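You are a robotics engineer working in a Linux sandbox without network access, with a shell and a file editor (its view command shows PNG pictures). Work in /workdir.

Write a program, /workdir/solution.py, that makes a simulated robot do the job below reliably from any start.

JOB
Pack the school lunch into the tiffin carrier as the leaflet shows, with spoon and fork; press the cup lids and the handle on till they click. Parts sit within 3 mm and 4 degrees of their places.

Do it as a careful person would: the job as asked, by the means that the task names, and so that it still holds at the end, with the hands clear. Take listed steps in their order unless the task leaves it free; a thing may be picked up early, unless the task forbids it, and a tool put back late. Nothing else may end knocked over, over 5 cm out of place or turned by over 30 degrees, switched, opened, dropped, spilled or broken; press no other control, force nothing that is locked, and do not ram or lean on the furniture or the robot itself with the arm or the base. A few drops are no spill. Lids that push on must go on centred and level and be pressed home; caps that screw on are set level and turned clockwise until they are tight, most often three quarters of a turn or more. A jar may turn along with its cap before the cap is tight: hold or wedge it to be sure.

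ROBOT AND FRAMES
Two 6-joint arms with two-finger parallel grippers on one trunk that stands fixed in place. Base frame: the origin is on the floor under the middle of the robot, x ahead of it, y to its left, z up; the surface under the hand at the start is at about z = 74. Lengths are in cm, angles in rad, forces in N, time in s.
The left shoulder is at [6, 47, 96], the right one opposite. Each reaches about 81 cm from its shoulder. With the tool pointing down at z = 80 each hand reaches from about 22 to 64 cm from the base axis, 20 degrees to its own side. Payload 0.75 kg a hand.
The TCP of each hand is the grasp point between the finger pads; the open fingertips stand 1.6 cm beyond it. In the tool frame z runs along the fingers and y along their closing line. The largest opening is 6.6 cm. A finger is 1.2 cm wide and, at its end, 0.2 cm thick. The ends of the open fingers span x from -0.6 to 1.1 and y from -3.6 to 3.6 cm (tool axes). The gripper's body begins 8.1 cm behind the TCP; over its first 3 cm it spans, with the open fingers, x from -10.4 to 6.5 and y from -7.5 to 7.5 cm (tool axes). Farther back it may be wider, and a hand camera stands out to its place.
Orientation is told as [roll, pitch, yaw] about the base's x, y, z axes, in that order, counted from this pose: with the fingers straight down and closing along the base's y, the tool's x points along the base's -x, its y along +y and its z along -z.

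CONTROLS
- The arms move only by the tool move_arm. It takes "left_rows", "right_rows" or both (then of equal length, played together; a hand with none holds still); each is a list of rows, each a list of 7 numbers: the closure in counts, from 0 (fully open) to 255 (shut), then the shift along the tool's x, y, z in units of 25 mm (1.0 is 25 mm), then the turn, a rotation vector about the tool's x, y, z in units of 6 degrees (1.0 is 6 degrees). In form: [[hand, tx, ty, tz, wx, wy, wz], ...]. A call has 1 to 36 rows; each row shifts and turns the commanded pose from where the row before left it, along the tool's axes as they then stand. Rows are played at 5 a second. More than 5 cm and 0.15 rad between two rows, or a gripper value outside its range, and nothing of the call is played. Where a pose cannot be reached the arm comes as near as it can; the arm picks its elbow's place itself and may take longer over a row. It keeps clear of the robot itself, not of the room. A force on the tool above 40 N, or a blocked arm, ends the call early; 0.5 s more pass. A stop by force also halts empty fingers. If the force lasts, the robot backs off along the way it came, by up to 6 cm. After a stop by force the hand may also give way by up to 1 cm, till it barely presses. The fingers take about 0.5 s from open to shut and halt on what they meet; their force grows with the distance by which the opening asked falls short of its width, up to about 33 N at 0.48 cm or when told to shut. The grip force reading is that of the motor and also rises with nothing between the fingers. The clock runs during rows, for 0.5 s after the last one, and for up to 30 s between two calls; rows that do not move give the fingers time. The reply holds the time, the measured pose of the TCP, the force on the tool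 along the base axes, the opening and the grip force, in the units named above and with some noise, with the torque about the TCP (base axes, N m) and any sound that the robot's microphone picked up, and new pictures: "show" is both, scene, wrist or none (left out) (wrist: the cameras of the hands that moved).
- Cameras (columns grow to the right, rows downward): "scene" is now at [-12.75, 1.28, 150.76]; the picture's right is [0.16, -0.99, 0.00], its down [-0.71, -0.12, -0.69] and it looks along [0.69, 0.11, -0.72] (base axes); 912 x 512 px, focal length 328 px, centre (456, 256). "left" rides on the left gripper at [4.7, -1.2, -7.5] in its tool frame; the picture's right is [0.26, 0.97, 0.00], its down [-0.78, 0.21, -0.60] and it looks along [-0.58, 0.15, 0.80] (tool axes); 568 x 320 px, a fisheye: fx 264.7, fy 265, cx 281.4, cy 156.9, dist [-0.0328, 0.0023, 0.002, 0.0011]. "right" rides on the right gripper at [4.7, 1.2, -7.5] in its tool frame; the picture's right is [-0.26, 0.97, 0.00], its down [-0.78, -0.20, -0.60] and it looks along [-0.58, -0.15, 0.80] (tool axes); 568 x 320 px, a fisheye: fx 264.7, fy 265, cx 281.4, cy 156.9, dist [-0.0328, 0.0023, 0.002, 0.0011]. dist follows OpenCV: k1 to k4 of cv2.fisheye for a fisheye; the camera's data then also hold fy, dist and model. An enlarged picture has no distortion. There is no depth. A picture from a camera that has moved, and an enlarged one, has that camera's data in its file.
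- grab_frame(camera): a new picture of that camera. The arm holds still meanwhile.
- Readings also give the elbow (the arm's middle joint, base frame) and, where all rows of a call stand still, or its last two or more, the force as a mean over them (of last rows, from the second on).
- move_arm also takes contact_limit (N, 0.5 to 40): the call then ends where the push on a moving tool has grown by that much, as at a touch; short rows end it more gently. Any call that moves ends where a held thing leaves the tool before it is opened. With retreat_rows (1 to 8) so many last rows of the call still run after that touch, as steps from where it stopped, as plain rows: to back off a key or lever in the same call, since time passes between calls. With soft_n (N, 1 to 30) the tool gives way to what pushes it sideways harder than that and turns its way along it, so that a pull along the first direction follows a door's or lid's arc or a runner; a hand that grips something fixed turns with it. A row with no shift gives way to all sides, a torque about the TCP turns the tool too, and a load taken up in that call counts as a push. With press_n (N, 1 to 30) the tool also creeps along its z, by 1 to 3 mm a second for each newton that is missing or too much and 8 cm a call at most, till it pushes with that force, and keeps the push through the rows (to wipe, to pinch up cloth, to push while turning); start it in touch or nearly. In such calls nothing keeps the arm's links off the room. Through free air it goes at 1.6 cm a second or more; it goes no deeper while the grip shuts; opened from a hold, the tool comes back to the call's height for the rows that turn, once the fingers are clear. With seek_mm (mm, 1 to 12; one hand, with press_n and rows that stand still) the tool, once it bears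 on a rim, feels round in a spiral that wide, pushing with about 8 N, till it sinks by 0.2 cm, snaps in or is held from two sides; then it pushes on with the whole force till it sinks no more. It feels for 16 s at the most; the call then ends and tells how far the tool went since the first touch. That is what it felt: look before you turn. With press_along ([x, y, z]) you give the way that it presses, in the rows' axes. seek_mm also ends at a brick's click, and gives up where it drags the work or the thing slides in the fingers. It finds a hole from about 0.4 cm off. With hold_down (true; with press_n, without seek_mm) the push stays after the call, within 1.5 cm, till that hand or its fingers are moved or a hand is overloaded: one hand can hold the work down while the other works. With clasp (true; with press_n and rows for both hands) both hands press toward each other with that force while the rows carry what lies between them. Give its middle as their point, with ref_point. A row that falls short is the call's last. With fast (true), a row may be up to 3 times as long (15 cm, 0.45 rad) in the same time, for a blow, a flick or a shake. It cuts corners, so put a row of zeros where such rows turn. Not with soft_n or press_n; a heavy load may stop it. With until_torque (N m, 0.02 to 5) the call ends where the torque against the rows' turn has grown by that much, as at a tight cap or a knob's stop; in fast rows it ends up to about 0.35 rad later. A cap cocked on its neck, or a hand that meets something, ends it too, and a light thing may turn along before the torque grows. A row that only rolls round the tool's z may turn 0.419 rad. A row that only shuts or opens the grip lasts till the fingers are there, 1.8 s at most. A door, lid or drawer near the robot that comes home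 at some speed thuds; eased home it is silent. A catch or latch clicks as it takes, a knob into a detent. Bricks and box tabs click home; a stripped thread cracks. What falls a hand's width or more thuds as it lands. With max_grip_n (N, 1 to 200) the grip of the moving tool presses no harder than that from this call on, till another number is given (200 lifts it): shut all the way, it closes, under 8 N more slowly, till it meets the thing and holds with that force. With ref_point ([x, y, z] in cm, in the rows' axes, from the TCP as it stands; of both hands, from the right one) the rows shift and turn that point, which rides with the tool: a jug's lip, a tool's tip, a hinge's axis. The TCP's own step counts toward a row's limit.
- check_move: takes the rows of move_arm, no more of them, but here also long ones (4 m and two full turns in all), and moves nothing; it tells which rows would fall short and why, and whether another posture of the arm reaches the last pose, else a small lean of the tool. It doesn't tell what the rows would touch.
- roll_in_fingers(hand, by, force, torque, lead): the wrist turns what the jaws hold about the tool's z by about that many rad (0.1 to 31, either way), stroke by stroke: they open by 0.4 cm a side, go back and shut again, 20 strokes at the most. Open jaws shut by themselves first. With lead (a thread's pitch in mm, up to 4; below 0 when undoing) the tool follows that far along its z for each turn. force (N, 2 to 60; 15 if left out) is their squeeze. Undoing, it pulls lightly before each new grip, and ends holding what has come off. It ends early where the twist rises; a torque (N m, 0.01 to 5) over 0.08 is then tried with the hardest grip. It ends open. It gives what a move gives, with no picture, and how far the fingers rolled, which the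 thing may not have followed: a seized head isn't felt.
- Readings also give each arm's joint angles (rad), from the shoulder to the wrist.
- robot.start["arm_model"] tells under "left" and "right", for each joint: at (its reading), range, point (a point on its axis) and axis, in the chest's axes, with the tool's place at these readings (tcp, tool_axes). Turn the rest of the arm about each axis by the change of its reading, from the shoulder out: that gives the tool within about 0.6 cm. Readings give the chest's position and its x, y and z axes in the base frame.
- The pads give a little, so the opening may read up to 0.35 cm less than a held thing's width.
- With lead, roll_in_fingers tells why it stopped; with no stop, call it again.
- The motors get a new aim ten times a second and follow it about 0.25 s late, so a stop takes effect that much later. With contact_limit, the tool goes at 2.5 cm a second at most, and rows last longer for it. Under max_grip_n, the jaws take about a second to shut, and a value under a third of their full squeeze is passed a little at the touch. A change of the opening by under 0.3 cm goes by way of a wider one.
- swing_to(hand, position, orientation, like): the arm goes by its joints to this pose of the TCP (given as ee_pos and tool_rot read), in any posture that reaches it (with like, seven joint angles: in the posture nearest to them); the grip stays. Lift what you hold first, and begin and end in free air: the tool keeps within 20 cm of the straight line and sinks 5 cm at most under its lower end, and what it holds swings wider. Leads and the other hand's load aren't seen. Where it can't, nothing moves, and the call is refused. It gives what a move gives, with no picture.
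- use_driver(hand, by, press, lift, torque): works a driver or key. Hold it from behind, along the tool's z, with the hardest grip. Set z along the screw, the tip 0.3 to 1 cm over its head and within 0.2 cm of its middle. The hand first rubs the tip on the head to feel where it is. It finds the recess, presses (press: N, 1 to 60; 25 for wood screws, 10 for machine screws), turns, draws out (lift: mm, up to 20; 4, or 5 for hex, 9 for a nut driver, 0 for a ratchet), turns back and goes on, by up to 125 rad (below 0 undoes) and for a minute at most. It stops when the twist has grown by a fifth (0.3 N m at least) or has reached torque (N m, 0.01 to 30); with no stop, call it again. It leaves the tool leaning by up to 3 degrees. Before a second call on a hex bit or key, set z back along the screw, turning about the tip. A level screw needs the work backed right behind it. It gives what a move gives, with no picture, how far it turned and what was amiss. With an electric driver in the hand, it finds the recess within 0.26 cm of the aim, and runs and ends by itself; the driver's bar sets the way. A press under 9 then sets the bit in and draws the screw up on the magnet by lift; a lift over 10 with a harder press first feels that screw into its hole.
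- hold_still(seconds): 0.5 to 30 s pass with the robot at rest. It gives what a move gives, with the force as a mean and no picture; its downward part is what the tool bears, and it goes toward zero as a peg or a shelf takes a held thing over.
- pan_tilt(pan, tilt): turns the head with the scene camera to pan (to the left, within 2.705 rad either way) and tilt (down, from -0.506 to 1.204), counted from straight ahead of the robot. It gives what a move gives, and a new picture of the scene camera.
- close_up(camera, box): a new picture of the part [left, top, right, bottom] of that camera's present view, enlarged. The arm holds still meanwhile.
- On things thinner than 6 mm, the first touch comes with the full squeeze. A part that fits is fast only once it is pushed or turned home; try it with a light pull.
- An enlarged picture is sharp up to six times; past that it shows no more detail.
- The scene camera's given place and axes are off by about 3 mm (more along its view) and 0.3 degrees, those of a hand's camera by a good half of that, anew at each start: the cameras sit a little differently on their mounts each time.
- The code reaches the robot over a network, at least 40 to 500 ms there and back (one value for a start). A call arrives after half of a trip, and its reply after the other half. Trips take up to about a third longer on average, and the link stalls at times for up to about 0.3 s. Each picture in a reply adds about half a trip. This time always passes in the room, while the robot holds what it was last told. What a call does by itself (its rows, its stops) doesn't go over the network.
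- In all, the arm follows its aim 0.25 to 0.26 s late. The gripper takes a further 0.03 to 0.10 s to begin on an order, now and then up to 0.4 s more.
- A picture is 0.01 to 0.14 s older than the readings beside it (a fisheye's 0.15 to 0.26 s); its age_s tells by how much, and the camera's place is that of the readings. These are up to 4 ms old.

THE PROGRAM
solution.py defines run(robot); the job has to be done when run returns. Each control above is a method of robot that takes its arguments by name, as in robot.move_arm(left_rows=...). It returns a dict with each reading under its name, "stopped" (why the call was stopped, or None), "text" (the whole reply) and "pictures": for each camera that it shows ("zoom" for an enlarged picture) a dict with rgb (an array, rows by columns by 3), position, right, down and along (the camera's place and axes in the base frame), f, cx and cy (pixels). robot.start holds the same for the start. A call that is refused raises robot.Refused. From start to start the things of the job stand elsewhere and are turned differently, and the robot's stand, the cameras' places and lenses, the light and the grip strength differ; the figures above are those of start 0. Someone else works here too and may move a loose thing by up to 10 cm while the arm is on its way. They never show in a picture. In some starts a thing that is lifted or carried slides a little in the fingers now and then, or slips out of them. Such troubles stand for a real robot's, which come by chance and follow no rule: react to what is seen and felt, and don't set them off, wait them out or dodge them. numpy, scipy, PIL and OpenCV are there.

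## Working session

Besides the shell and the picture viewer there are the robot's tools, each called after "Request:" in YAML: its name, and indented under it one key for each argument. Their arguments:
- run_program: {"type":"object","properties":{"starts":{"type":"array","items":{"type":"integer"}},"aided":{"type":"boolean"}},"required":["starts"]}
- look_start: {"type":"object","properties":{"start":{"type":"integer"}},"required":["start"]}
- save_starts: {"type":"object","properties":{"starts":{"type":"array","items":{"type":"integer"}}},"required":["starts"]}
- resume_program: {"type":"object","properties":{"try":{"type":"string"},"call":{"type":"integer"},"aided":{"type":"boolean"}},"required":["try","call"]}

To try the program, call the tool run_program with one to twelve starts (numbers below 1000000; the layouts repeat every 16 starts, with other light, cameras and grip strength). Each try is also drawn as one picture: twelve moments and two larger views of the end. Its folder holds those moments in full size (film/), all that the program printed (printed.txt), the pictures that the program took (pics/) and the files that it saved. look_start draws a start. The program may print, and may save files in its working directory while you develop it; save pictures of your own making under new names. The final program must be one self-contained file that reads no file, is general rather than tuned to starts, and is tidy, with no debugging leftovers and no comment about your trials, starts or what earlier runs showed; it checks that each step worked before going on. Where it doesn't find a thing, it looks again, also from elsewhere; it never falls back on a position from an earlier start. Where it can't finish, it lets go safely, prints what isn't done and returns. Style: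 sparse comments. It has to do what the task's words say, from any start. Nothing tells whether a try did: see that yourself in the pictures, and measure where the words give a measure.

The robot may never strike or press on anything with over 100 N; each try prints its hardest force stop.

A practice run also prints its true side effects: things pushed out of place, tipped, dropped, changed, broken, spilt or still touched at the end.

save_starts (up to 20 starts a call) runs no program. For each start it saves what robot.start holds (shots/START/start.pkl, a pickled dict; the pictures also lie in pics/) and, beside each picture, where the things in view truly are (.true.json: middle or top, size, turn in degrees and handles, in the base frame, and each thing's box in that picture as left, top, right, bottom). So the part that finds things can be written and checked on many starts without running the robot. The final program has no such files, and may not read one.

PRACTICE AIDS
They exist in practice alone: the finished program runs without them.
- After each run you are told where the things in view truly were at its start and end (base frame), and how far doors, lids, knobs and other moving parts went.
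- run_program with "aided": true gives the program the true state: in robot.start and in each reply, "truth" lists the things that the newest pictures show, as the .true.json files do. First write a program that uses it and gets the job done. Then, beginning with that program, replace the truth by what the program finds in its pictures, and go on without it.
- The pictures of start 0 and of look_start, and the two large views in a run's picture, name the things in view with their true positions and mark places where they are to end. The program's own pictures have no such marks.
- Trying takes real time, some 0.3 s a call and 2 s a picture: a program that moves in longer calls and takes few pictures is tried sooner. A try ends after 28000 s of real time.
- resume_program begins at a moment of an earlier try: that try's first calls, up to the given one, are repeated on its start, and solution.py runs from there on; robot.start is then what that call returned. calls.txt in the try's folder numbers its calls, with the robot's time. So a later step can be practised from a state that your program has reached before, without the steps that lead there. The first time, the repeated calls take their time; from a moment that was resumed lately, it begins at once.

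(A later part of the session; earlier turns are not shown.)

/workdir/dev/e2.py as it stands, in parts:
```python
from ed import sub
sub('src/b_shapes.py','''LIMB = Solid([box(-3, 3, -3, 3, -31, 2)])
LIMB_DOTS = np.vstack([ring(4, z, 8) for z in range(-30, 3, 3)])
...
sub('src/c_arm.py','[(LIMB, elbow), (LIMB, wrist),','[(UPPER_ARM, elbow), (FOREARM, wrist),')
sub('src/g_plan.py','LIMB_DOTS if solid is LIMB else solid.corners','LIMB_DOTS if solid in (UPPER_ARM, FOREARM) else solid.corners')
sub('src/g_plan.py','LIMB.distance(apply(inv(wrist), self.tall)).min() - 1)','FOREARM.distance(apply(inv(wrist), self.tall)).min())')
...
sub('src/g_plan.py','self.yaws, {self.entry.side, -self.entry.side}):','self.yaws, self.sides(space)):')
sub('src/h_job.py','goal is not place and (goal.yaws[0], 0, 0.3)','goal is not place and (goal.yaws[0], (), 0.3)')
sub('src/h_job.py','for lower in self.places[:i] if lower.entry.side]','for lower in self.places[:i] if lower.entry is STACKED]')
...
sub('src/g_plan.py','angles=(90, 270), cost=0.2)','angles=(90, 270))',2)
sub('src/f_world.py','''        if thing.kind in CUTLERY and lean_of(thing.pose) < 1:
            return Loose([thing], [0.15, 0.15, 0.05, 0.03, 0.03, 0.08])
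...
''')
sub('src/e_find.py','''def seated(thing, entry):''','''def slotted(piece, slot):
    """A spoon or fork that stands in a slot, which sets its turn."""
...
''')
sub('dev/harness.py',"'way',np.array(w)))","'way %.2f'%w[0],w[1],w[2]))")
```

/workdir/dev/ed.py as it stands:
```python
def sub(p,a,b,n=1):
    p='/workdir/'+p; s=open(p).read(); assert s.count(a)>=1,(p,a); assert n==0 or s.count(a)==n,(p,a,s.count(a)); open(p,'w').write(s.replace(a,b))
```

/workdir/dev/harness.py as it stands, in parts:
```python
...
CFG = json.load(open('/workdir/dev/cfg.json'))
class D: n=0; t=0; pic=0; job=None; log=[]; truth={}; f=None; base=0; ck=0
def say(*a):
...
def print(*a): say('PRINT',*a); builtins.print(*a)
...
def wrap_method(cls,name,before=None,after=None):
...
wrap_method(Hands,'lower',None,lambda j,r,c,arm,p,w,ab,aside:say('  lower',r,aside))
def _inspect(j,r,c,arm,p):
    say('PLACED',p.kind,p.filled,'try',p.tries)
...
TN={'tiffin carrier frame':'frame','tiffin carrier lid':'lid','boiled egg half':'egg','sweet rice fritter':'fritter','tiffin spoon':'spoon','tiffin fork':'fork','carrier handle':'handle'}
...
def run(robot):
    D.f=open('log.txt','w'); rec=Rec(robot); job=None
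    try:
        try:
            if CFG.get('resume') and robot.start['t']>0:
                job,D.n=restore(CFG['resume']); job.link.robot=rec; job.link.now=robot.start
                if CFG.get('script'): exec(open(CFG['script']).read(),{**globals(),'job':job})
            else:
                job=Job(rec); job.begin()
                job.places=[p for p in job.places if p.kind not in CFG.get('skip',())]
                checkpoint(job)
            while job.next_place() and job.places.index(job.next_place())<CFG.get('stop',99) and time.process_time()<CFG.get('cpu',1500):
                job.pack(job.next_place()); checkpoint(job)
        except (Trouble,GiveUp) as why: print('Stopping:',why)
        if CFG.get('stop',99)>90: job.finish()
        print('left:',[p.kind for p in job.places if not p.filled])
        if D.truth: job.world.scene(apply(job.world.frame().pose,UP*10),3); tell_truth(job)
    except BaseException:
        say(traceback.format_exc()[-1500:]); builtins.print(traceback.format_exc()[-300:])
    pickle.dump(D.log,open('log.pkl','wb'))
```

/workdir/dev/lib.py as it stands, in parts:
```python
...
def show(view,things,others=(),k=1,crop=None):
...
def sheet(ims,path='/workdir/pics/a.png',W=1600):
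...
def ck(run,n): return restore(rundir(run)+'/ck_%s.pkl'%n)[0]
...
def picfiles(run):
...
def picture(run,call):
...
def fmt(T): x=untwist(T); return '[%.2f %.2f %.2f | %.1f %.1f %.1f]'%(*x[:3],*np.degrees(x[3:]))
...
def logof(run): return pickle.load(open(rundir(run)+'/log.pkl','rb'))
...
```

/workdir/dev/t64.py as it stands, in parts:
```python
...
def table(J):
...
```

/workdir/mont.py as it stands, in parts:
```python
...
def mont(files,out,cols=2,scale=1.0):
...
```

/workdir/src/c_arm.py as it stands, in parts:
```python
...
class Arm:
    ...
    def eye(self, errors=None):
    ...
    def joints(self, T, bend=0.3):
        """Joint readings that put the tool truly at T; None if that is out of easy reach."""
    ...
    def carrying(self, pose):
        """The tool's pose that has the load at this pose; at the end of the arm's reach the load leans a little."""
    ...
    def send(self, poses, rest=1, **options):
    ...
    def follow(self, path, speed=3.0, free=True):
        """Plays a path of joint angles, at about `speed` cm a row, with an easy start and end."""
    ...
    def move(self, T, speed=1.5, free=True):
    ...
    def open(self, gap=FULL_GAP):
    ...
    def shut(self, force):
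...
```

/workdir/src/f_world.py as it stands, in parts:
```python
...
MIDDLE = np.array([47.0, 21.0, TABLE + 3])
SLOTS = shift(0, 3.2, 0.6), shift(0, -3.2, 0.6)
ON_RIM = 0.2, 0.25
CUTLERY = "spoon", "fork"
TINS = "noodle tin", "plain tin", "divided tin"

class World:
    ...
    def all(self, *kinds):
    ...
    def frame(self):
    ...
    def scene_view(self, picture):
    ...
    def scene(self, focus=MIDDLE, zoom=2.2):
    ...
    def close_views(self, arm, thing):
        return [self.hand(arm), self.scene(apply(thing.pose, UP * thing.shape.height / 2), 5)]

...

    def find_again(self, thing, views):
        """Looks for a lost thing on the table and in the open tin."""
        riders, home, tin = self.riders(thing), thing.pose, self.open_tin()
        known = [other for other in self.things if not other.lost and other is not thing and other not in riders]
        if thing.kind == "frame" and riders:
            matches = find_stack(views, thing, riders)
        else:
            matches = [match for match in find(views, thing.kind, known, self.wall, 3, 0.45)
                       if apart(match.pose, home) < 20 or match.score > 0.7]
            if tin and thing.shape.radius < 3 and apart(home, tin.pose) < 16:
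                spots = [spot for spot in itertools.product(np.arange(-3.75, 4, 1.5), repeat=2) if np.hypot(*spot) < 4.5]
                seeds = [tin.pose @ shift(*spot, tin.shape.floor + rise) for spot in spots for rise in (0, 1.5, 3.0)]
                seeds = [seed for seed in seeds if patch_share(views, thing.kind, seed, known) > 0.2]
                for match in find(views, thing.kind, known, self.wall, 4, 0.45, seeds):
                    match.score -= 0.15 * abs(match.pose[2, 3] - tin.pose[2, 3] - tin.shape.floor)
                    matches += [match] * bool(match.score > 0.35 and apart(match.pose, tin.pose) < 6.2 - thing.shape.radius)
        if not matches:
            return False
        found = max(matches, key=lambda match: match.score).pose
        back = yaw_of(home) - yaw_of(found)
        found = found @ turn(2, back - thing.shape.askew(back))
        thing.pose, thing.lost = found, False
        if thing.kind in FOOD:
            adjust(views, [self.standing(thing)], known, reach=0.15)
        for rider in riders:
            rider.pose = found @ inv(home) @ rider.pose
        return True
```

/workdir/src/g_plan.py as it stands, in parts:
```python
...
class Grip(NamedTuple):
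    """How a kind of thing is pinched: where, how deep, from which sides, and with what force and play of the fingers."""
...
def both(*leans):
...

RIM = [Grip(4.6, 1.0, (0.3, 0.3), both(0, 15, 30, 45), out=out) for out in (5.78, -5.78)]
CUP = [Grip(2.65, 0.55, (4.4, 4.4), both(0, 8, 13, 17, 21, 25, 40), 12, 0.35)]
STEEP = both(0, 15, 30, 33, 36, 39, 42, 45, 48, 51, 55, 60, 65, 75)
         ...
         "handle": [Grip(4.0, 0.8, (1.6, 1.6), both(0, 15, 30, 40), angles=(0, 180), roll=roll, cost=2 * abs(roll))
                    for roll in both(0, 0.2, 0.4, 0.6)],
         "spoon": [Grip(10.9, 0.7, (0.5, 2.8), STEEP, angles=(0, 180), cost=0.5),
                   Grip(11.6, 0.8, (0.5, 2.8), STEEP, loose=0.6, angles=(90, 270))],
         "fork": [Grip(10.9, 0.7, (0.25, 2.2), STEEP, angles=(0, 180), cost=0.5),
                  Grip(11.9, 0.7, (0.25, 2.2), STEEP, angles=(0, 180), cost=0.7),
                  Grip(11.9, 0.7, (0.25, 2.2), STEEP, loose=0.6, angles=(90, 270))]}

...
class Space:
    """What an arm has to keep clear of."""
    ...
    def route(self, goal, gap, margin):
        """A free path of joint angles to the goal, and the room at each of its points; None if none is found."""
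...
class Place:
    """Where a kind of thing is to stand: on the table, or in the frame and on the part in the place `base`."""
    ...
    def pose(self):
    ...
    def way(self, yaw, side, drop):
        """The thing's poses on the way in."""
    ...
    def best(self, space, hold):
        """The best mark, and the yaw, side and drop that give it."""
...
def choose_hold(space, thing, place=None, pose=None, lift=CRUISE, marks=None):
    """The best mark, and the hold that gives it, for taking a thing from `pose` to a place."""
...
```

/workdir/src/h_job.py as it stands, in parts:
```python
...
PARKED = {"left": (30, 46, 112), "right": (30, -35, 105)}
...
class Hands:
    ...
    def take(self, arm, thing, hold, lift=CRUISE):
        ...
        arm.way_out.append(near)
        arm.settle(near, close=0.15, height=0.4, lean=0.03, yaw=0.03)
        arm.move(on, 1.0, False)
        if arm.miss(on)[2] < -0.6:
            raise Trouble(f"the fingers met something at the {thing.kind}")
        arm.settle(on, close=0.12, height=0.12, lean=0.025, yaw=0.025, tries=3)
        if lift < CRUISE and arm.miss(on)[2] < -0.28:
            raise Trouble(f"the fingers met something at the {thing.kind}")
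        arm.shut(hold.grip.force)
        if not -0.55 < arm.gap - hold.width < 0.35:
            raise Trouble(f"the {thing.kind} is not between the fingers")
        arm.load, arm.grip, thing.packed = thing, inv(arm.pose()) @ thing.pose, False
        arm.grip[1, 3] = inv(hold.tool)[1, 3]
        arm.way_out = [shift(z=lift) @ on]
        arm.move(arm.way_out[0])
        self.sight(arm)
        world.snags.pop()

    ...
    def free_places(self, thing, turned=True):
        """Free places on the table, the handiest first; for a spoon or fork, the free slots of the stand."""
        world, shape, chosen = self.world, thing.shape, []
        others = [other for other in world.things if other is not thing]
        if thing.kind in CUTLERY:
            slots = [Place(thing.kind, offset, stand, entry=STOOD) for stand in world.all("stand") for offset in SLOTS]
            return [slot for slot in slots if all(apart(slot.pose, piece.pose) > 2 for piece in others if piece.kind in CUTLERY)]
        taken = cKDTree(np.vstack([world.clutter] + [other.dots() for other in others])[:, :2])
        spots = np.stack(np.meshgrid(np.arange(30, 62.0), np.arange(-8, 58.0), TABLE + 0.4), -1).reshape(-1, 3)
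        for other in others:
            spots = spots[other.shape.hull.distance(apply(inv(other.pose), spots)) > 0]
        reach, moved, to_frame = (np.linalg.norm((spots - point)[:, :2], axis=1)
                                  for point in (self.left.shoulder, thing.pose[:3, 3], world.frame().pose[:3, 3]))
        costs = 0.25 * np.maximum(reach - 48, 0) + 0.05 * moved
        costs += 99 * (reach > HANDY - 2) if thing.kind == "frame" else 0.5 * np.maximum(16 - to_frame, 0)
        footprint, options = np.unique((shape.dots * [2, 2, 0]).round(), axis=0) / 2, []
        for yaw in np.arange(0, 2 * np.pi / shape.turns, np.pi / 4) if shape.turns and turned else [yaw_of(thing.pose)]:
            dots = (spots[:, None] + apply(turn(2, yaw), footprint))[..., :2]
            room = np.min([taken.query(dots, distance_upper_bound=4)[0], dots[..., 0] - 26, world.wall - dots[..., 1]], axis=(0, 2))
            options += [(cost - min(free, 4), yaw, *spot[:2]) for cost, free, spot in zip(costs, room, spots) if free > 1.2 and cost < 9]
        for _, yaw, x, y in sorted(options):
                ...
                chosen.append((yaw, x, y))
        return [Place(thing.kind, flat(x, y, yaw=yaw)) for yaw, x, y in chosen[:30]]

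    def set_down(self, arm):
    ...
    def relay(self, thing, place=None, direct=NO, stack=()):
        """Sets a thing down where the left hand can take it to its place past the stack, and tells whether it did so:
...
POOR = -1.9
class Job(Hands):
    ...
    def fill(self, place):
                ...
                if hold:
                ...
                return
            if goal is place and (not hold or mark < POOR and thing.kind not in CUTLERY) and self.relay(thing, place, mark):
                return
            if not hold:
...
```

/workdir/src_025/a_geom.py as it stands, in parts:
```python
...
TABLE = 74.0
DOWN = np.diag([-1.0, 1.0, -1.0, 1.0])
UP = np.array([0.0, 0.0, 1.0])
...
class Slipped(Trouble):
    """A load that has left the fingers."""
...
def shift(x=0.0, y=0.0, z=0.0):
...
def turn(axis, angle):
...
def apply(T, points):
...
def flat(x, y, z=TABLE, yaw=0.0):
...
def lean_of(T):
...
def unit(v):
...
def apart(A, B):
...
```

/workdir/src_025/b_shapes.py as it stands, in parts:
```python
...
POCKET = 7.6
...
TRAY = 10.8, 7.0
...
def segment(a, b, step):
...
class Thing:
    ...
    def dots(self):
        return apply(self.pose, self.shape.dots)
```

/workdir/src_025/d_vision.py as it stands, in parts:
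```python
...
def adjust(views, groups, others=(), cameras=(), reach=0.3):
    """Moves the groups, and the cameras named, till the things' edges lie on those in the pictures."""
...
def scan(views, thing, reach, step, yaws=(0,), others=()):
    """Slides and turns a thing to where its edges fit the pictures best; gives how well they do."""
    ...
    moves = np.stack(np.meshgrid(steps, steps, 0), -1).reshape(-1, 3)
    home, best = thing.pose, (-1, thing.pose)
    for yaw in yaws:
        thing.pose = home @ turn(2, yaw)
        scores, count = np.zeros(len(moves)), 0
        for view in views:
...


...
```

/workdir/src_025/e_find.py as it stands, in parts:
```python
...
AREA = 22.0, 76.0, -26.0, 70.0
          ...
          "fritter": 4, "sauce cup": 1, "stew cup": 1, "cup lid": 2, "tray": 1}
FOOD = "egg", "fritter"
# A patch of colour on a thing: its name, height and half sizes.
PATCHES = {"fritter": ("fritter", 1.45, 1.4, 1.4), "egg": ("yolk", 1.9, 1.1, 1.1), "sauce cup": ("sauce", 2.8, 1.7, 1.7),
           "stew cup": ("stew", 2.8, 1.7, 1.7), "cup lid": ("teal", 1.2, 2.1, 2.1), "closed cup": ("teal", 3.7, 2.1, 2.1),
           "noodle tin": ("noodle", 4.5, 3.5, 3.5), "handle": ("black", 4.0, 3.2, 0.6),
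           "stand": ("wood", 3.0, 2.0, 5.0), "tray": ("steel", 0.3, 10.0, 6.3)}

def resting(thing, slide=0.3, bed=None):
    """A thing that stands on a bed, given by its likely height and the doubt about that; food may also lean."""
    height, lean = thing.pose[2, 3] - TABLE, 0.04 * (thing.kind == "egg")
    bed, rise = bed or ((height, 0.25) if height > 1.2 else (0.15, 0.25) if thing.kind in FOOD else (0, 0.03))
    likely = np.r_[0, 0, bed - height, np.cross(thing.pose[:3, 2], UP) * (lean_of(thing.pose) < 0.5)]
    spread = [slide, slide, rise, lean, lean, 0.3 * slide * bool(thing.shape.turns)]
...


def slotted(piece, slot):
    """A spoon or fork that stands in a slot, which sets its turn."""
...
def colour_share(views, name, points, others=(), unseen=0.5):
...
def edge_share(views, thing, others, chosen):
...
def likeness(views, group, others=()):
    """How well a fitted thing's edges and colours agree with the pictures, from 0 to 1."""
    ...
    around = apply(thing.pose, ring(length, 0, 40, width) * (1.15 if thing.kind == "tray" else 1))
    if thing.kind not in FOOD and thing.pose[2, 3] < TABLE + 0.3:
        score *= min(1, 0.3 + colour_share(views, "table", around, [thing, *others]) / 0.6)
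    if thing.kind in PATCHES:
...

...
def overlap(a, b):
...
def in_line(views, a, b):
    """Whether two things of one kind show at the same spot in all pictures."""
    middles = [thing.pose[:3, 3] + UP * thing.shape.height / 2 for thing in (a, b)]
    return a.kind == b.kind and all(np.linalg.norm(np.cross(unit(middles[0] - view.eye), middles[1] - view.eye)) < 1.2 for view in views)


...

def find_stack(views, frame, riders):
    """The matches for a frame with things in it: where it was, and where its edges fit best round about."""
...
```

```bash
cd /workdir; sed -n 1,149p src/d_vision.py; python3 - <<'E'
import sys; sys.path.insert(0,'/workdir/dev')
from lib import *
a=picfiles('025_start14'); b=picfiles('025_start2'); print([(k,v.split('/')[-1]) for k,v in b.items() if k>930][::-1][:8])
os.system('python3 mont.py pics/a.png 2 0.8 %s %s'%(a[515],b[sorted(k for k in b if k>936 and 'zoom' in b[k])[0]]))
E
```

```text
# ---------------------------------------------------------------- vision

TABLE_COLOUR = np.array([165, 152, 128]) / 255
BEARINGS = 8


class Camera:
    """A camera with the shift and turn by which its given place is off."""

    likely = 0

    def __init__(self, spread, gain=None):
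        self.spread, self.gain = np.array(spread), gain
        self.errors = np.zeros(6)

    def camera(self, given, errors):
        return given @ twist(errors)


def straightened(picture, f=280.0, size=(840, 480)):
    """A fisheye picture as a pinhole camera would take it."""
    lens = np.array([[picture["f"], 0, picture["cx"]], [0, picture["fy"], picture["cy"]], [0, 0, 1]])
    pinhole = np.array([[f, 0, size[0] / 2], [0, f, size[1] / 2], [0, 0, 1]])
    x, y = cv2.fisheye.initUndistortRectifyMap(lens, np.array(picture["dist"], float), np.eye(3), pinhole, size, cv2.CV_32F)
    rgb = cv2.remap(picture["rgb"], x, y, cv2.INTER_CUBIC, borderMode=cv2.BORDER_REPLICATE)
    filled = (y > 2) & (y < len(picture["rgb"]) - 3)
    return {**picture, "rgb": rgb, "filled": filled, "f": f, "cx": size[0] / 2 + 0.5, "cy": size[1] / 2 + 0.5}


class View:
    """A picture, the camera that took it, and the solids, placed from that camera, that may hide things in it."""

    def __init__(self, picture, owner, state, blockers=()):
        self.owner, self.state, self.blockers = owner, state, list(blockers)
        self.f, self.centre = picture["f"], np.array([picture["cx"], picture["cy"]]) - 0.5
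        self.size = np.array(picture["rgb"].shape[1::-1])
        self.filled = np.pad(picture.get("filled", np.ones(self.size[::-1], bool))[4:-4, 4:-4], 4)
        self.update()
        rgb = picture["rgb"].astype(np.float32) / 255
        if owner.gain is None:
            owner.gain = (TABLE_COLOUR / self.table_colour(rgb)).astype(np.float32)
        rgb = cv2.GaussianBlur(rgb * owner.gain, (0, 0), 0.7)
        self.hsv = cv2.cvtColor(rgb, cv2.COLOR_RGB2HSV)
        self.lab = cv2.cvtColor(np.clip(rgb * 0.85, 0, 1), cv2.COLOR_RGB2Lab)

    def update(self):
        self.pose = self.owner.camera(self.state, self.owner.errors)
        self.eye = self.pose[:3, 3]

    def table_colour(self, rgb):
        grid = np.stack(np.meshgrid(np.arange(30, 66.0), np.arange(-15, 58.0), TABLE), -1).reshape(-1, 3)
        grid = grid[self.sees(grid)]
        return np.median(self.pick(rgb, self.project(grid)), axis=0)

    def depth(self, points):
        return (points - self.eye) @ self.pose[:3, 2]

    def project(self, points):
        local = (points - self.eye) @ self.pose[:3, :3]
        return self.centre + self.f * local[..., :2] / np.maximum(local[..., 2:], 0.1)

    def onto(self, pixels, z):
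        rays = np.column_stack([(np.atleast_2d(pixels) - self.centre) / self.f, np.ones(len(np.atleast_2d(pixels)))])
        rays = rays @ self.pose[:3, :3].T
        return self.eye + rays * ((z - self.eye[2]) / np.minimum(rays[:, 2:], -1e-3))

    def pick(self, image, pixels):
        at = np.clip(np.rint(pixels).astype(int), 0, self.size - 1)
        return image[at[..., 1], at[..., 0]]

    def sees(self, points, things=(), own=None):
        seen = (self.depth(points) > 2) & self.pick(self.filled, self.project(points))
        solids = [(solid, self.pose @ pose, 0.1) for solid, pose in self.blockers]
        for thing in things:
            rays, to = unit(points - self.eye), thing.pose[:3, 3] + thing.pose[:3, 2] * thing.shape.height / 2 - self.eye
            if (np.linalg.norm(np.cross(rays, to), axis=1) < np.hypot(thing.shape.radius, thing.shape.height / 2)).any():
                solids.append((thing.shape.solid, thing.pose, -0.04 if thing is own or thing.packed else 0.05))
        for solid, pose, grown in solids:
            if seen.any():
                back = inv(pose)
                seen[seen] = ~solid.hides(apply(back, points[seen]), apply(back, self.eye), grown)
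        return seen

    def outline(self, thing, things=()):
        """The edges of a thing that should show: point, direction, outward side and tone, in its own frame."""
        shape = thing.shape
        rays = unit(shape.skins[:, :3] - apply(inv(thing.pose), self.eye))
        rim = np.abs((rays * shape.skins[:, 3:6]).sum(1)) < 0.04
        skin = shape.skins[rim]
        marks = np.vstack([shape.edges, np.hstack([skin[:, :3], unit(np.cross(skin[:, 3:6], rays[rim])), skin[:, 3:]])])
        return marks[self.sees(apply(thing.pose, marks[:, :3]), {thing, *things}, thing)]

    def normals(self, pose, marks):
        points = apply(pose, marks[:, :3])
        pixels = self.project(points)
        along = unit(self.project(points + 0.01 * marks[:, 3:6] @ pose[:3, :3].T) - pixels)
        across = along[:, ::-1] * [1, -1]
        out = self.project(points + 0.01 * marks[:, 6:9] @ pose[:3, :3].T) - pixels
        return points, pixels, across * np.where((across * out).sum(1, keepdims=True) < 0, -1, 1)

    def peaks(self, pixels, across, tones, reach):
        """Edges that cross the normal through each pixel: their offsets and strengths (0 to 1)."""
        offsets = np.arange(-reach - 1.5, reach + 1.6, 0.5)
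        track = pixels[:, None] + across[:, None] * offsets[:, None]
        aside = across[:, None, ::-1] * [1, -1]
        rows = [cv2.remap(self.lab, (track + k * aside).astype(np.float32), None, cv2.INTER_LINEAR,
                          borderMode=cv2.BORDER_REPLICATE) for k in (-1.5, 0, 1.5)]
        mean = sum(rows) / 3
        slope = (mean[:, :-4] - mean[:, 4:]) / 2
        power = np.where(tones.any(1)[:, None], (slope * tones[:, None]).sum(2), np.linalg.norm(slope, axis=2))
        a, b, c = power[:, :-2], power[:, 1:-1], power[:, 2:]
        skew = np.linalg.norm(rows[0] - rows[2], axis=2)[:, 3:-3] / 3
        clear = np.maximum(b - skew - 0.3, 0) * (b > a) * (b >= c)
        return offsets[3:-3] + np.clip(0.25 * (a - c) / np.minimum(a - 2 * b + c, -1e-6), -0.5, 0.5), clear / (clear + 1.5)

    @functools.lru_cache(16)
    def edge_maps(self, slack):
        """For each bearing of an edge's normal, how much more edge there is near a pixel than round about (per cent)."""
        dx, dy = (cv2.Sobel(self.lab, cv2.CV_32F, i, 1 - i) / 8 for i in (1, 0))
        xx, xy, yy = (cv2.GaussianBlur((a * b).sum(2), (0, 0), 1.2) for a, b in ((dx, dx), (dx, dy), (dy, dy)))
        maps = []
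        for angle in np.arange(BEARINGS, dtype=np.float32) * np.float32(np.pi / BEARINGS):
            across = np.cos(angle) ** 2 * xx + np.sin(2 * angle) * xy + np.sin(angle) ** 2 * yy
            clear = np.maximum(np.sqrt(np.abs(across)) - 1.6 * np.sqrt(np.abs(xx + yy - across)) - 0.1, 0)
            near = cv2.dilate(clear / (clear + 1), cv2.getStructuringElement(cv2.MORPH_ELLIPSE, (slack | 1,) * 2))
            near = cv2.GaussianBlur(near, (0, 0), slack / 2)
            maps.append(np.rint(100 * (near - 0.6 * cv2.blur(near, (6 * slack + 9,) * 2)) * self.filled).astype(np.int8))
        return np.dstack(maps)

    def match(self, pixels, across, slack):
        """The mean edge value for each set of pixels."""
        bearing = np.rint(np.arctan2(across[:, 1], across[:, 0]) / np.pi * BEARINGS).astype(int) % BEARINGS
        x, y = np.moveaxis(np.clip(np.rint(pixels).astype(int), 0, self.size - 1), -1, 0)
        return self.edge_maps(int(np.clip(round(slack), 1, 12)))[y, x, bearing].mean(-1) / 100

    def colour(self, name):
        hue, strength, value = self.hsv.transpose(2, 0, 1)
        low, high, pale, deep, dim, bright = COLOURS[name]
        return ((hue - low) % 360 <= high - low) & (strength >= pale) & (strength <= deep) & (value >= dim) & (value <= bright)


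# Ranges of hue, saturation and value, with the table's colour made the same in all pictures.
COLOURS = {"fritter": (5, 33, 0.52, 1, 0.15, 0.9), "yolk": (38, 62, 0.45, 1, 0.6, 9), "sauce": (340, 371, 0.4, 1, 0.25, 9),
           "teal": (150, 205, 0.25, 1, 0.15, 9), "black": (0, 360, 0, 0.45, 0, 0.36), "wood": (15, 37, 0.36, 0.75, 0.25, 9),
           "stew": (38, 75, 0.12, 0.45, 0.9, 9), "noodle": (25, 60, 0.5, 1, 0.2, 9), "white": (0, 360, 0, 0.16, 0.68, 9),
           "steel": (0, 360, 0, 0.155, 0.3, 9), "bright": (0, 360, 0, 1, 0.72, 9), "table": (27, 51, 0.16, 0.36, 0.25, 0.9)}

[(931, '982_left.png'), (932, '983_zoom.png'), (933, '984_left.png'), (934, '985_zoom.png'), (937, '988_zoom.png'), (939, '990_zoom.png'), (940, '991_zoom.png'), (942, '993_left.png')]
```

View /workdir/pics/a.png

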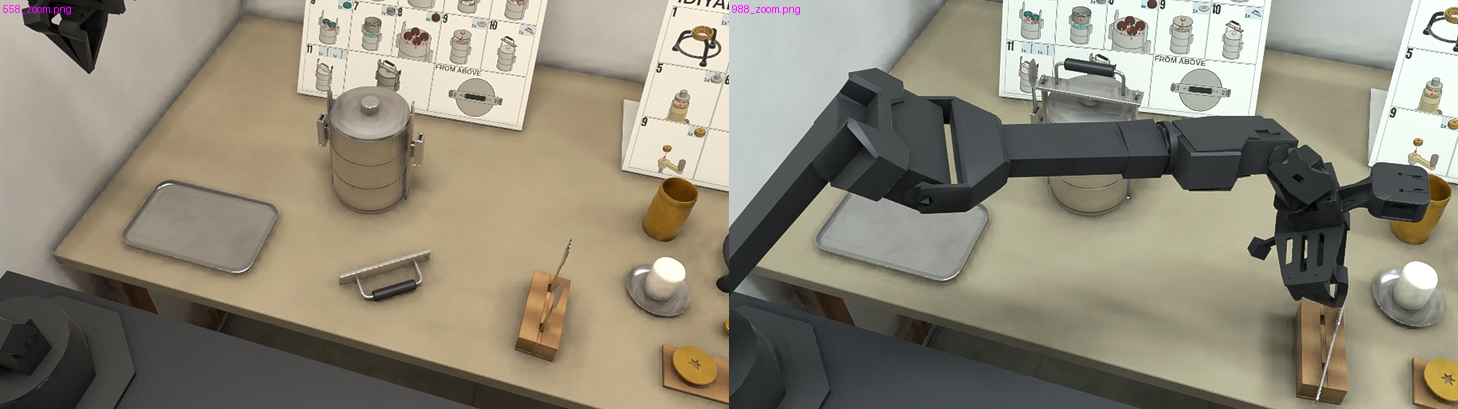

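```bash
cd /workdir; cat > /tmp/e1.py <<'E'
from ed import sub
sub('src/d_vision.py','''    home, best = thing.pose, (-1, thing.pose)
    for yaw in yaws:
        thing.pose = home @ turn(2, yaw)
''','''    home, best, middle = thing.pose, (-1, thing.pose), shift(*thing.middle())
    for yaw in yaws:
        thing.pose = middle @ turn(2, yaw) @ inv(middle) @ home
''')
sub('src/d_vision.py','rays, to = unit(points - self.eye), thing.pose[:3, 3] + thing.pose[:3, 2] * thing.shape.height / 2 - self.eye','rays, to = unit(points - self.eye), thing.middle() - self.eye')
sub('src/b_shapes.py','''        return apply(self.pose, self.shape.dots)
''','''        return apply(self.pose, self.shape.dots)

    def middle(self):
        return self.pose[:3, 3] + self.pose[:3, 2] * self.shape.height / 2

    def lies(self):
        return lean_of(self.pose) > 1
''')
sub('src/e_find.py','''    middles = [thing.pose[:3, 3] + UP * thing.shape.height / 2 for thing in (a, b)]
    return a.kind == b.kind and all(np.linalg.norm(np.cross(unit(middles[0] - view.eye), middles[1] - view.eye)) < 1.2 for view in views)
''','''    return a.kind == b.kind and all(np.linalg.norm(np.cross(unit(a.middle() - view.eye), b.middle() - view.eye)) < 1.2 for view in views)
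''')
sub('src/f_world.py','self.scene(apply(thing.pose, UP * thing.shape.height / 2), 5)','self.scene(thing.middle(), 5)')
sub('src/e_find.py','''FOOD = "egg", "fritter"
''','''FOOD = "egg", "fritter"
CUTLERY = "spoon", "fork"
# How things lie that have fallen over.
LIES = {"handle": shift(0, 2.4, 1.34) @ turn(0, 1.705), "spoon": shift(-6.5, 0, 0.125) @ turn(1, 1.56),
        "fork": shift(-6.5, 0, 0.125) @ turn(1, np.pi / 2)}
''')
sub('src/f_world.py','CUTLERY = "spoon", "fork"\n','')
sub('src/e_find.py','''    bed, rise = bed or ((height, 0.25) if height > 1.2 else (0.15, 0.25) if thing.kind in FOOD else (0, 0.03))
''','''    bed, rise = bed or ((height, 0.01) if thing.lies() else (height, 0.25) if height > 1.2
                        else (0.15, 0.25) if thing.kind in FOOD else (0, 0.03))
''')
sub('src/e_find.py','''    if thing.kind not in FOOD and thing.pose[2, 3] < TABLE + 0.3:
''','''    if thing.kind in CUTLERY:
        score *= min(1, edge_share(views, thing, others, lambda marks: marks[:, 2] > 9) / 0.6)
        score *= 1 - 0.6 * thing.lies() * colour_share(views, "table", apply(thing.pose, segment(UP, UP * 10.5, 0.3)), others)
    elif thing.kind not in FOOD and thing.pose[2, 3] < TABLE + 0.3:
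''')
sub('src/e_find.py','''def find_stack(views''','''def find_lying(views, lost, known, beds):
    """The matches for a thing that has fallen over near where it was lost; `beds` tells what a pose would be raised by."""
    seeds, matches = [], []
    for x, y in lost.middle()[:2] + list(itertools.product(np.arange(-16, 17, 8.0), repeat=2)):
        if AREA[0] < x < AREA[1]:
            thing = Thing(lost.kind, flat(x, y) @ LIES[lost.kind])
            seeds.append((scan(views, thing, 4, 0.4, np.arange(0, 2 * np.pi, 0.1)), thing))
    for (_, seed), turned in itertools.product(sorted(seeds, key=first)[-6:], (0, np.pi)):
        thing = Thing(lost.kind, beds(seed.middle()) @ seed.pose)
        scan(views, thing, 1.2, 0.15, turned + np.linspace(-0.1, 0.1, 7), known)
        group = resting(thing)
        adjust(views, [group], known, reach=0.15)
        thing.score = likeness(views, group, known)
        matches += [thing] * bool(thing.score > 0.55 and not any(overlap(thing, other) for other in known))
    return matches


def find_stack(views''')
sub('src/f_world.py','''        if thing.kind == "frame" and riders:
            matches = find_stack(views, thing, riders)
''','''        if thing.kind == "frame" and riders:
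            matches = find_stack(views, thing, riders)
        elif thing.kind in CUTLERY:
            matches = self.find_slotted(views, thing, known)
''')
sub('src/f_world.py','''        if not matches:
            return False
''','''        if not matches and thing.kind in LIES:
            matches = find_lying(views, thing, known, self.tray_rise)
        if not matches:
            return False
''')
sub('src/f_world.py','''    def find_again(self, thing, views):
''','''    def tray_rise(self, point):
        return shift(z=0.38 * any((np.abs(apply(inv(tray.pose), point)[:2]) < TRAY).all() for tray in self.all("tray")))

    def find_slotted(self, views, lost, known):
        """The matches for a spoon or fork in the stand or in a pocket of the frame."""
        slots = [stand.pose @ offset for stand in self.all("stand") for offset in SLOTS]
        slots += [self.frame().pose @ offset for offset in POCKETS]
        pieces = [Thing(lost.kind, slot) for slot in slots if apart(slot, lost.pose) < 3]
        for piece in pieces:
            group = slotted(piece, piece.pose)
            adjust(views, [group], known, reach=0.5)
            piece.score = likeness(views, group, known)
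        return [piece for piece in pieces if piece.score > 0.45]

    def find_again(self, thing, views):
''')
sub('src/f_world.py','SLOTS = shift(0, 3.2, 0.6), shift(0, -3.2, 0.6)\n','SLOTS = shift(0, 3.2, 0.6), shift(0, -3.2, 0.6)\nPOCKETS = shift(-POCKET, 0, 8.5), shift(POCKET, 0, 8.5)\n')
sub('src/g_plan.py','''RIM = [Grip''','''def skimming(z, widths):
    """Grips on the edges of a piece that lies flat: a corner of each fingertip goes down to the table."""
    return [Grip(z, (widths[0] / 2 - 0.1 - 0.62 * np.cos(np.radians(lean))) / np.sin(np.radians(lean)), widths, both(lean),
                 angles=(0, 180), cost=5 - lean / 25) for lean in (33, 36, 39, 42, 45, 50, 55, 65)]


RIM = [Grip''')
sub('src/g_plan.py','''                    for roll in both(0, 0.2, 0.4, 0.6)],
''','''                    for roll in both(0, 0.2, 0.4, 0.6)]
         + [Grip(4.0, 0.3, (1.6, 1.6), both(0, 15, 30), angles=(0, 180), roll=roll, cost=3 * abs(roll)) for roll in both(1.35, 1.45)],
''')
sub('src/g_plan.py','''                   Grip(11.6, 0.8, (0.5, 2.8), STEEP, loose=0.6, angles=(90, 270))],''','''                   Grip(11.6, 0.8, (0.5, 2.8), STEEP, loose=0.6, angles=(90, 270)), *skimming(10.2, (0.5, 2.8))],''')
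sub('src/g_plan.py','''                  Grip(11.9, 0.7, (0.25, 2.2), STEEP, loose=0.6, angles=(90, 270))]}''','''                  Grip(11.9, 0.7, (0.25, 2.2), STEEP, loose=0.6, angles=(90, 270)), *skimming(10.6, (0.25, 2.2))]}''')
sub('src/h_job.py','''        arm.shut(hold.grip.force)
        if not -0.55''','''        if thing.kind in CUTLERY and thing.lies():
            arm.move(shift(z=-0.35) @ on, 0.5, False)
        arm.shut(hold.grip.force)
        if not -0.55''')
sub('src/h_job.py','''        return [Place(thing.kind, flat(x, y, yaw=yaw)) for yaw, x, y in chosen[:30]]
''','''        # A handle that was taken on its side is let go on the edge of its plate, and rights itself.
        tilt = shift(z=0.5) @ turn(0, 0.35) if thing.lies() else np.eye(4)
        return [Place(thing.kind, flat(x, y, yaw=yaw) @ tilt) for yaw, x, y in chosen[:30]]
''')
sub('dev/harness.py','''def _inspect(''','''def _drop(j,arm,p,w):
    k=arm.load.kind
    if k in CFG.get('drop',()) and k not in D.dropped and p.frame:
        D.dropped.append(k); goal=arm.joints(arm.carrying(p.way(*w)[0]),.12); route=Space(j.world,arm).route(goal,arm.gap,.6)[0]
        rng=np.random.default_rng(int(abs(p.pose[0,3])*1e4)); arm.way_out=[]; arm.follow(route[:max(1,int(len(route)*rng.uniform(.2,.6)))],3); arm.open(arm.gap+1.5); arm.send([],rest=5)
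        say('DROP',k,arm.pose()[:3,3]); raise Slipped('dropped on purpose')
D.dropped=[]
wrap_method(Hands,'put',_drop)
def _inspect(''')
E
cd dev; PYTHONPATH=. python3 /tmp/e1.py; cat > t83.py <<'E'
from lib import *
J=ck('025_start14',512); W=J.world; t=W.all('handle')[0]
log={e[0]:e for e in logof('025_start14')}
for c in (513,515,516):
    n=max(k for k in log if k<=c and 'left_ee_pos' in log[k][3]); J.link.now=log[n][3]
    v=W.scene_view(picture('025_start14',c)); home=t.pose; t0=time.time(); t.lost=True
    print(c,W.find_again(t,[v]),t.middle(),fmt(t.pose),'%.1fs'%(time.time()-t0)); 
    if c==515: sheet([show(v,[t],k=2,crop=60)]); keep=t.pose
    t.pose=home
t.pose=keep
for a in J.arms: q=a.joints(flat(*PARKED[a.side])@DOWN); a.goal=q; a.read_joints=(lambda q=q:q)
J.take=lambda arm,thing,hold,*a:print('take',arm.side,hold.grip,np.degrees(np.pi-lean_of(thing.pose@hold.tool)),hold.wide) or setattr(J,'h',hold)
J.way_in=lambda arm,stop:stop.best(Space(W,arm,[t]),J.h)[1]
J.put=lambda arm,stop,way:print('put',fmt(stop.pose),way)
J.park=lambda a:0
t0=time.time(); print(choose_hold(Space(W,J.left,[t]),t,J.places[-3]),time.time()-t0)
print(J.relay(t,J.places[-3]),time.time()-t0)
E
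export OMP_NUM_THREADS=1 OPENBLAS_NUM_THREADS=1; python3 t83.py
```

```text
513 True [36.25 14.15 75.02] [38.18 15.54 75.34 | -52.1 -102.0 89.1] 26.9s
515 True [36.23 14.16 75.02] [38.16 15.55 75.34 | -52.2 -101.9 89.1] 27.9s
516 False [ 40.57  16.99 102.26] [41.22 16.59 99.99 | -23.9 4.9 138.6] 19.9s
(np.float64(-6.075421348362777), <lib.Hold object at 0x7f575c331010>) 0.7097382545471191
take left Grip(z=4.0, depth=0.3, widths=(1.6, 1.6), leans=(0, 15, 30, -15, -30), force=200, loose=0.8, angles=(0, 180), out=0.0, roll=1.45, cost=4.35, ahead=0.0) 14.610423349200657 2.1500000000000004
put [38.00 15.00 74.50 | 20.1 0.0 0.0] (np.float64(3.141592653589793), (), 0)
True 12.520209789276123
```

View /workdir/pics/a.png

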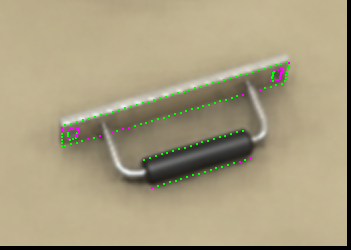

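```bash
cd /workdir; cat > /tmp/e1.py <<'E'
from ed import sub
sub('src/e_find.py','np.arange(0, 2 * np.pi, 0.1)), thing))','np.arange(0, 2 * np.pi, 0.14)), thing))')
sub('src/h_job.py','''            if goal is place and (not hold or mark < POOR and thing.kind not in CUTLERY) and self.relay(thing, place, mark):
''','''            if thing.kind == "handle" and thing.lies() and self.relay(thing, place):
                return
            if goal is place and (not hold or mark < POOR and thing.kind not in CUTLERY) and self.relay(thing, place, mark):
''')
sub('dev/harness.py','''        if D.truth: job.world.scene''','''        if D.truth and CFG.get('skip'): say('ALL',' | '.join('%s %s t%.0f'%(TN.get(t['name'],t['name']),t['centre'],t['tilt']) for t in D.truth if TN.get(t['name']) in('spoon','fork','handle')))
        if D.truth: job.world.scene''')
E
cd dev; PYTHONPATH=. python3 /tmp/e1.py; cd ..; python3 build.py cpu=4000 "skip=('egg','sauce cup','stew cup','cup lid','fritter','noodle tin','plain tin','divided tin','lid')" "drop=('handle','spoon','fork')"
```

```text
(no output)
```

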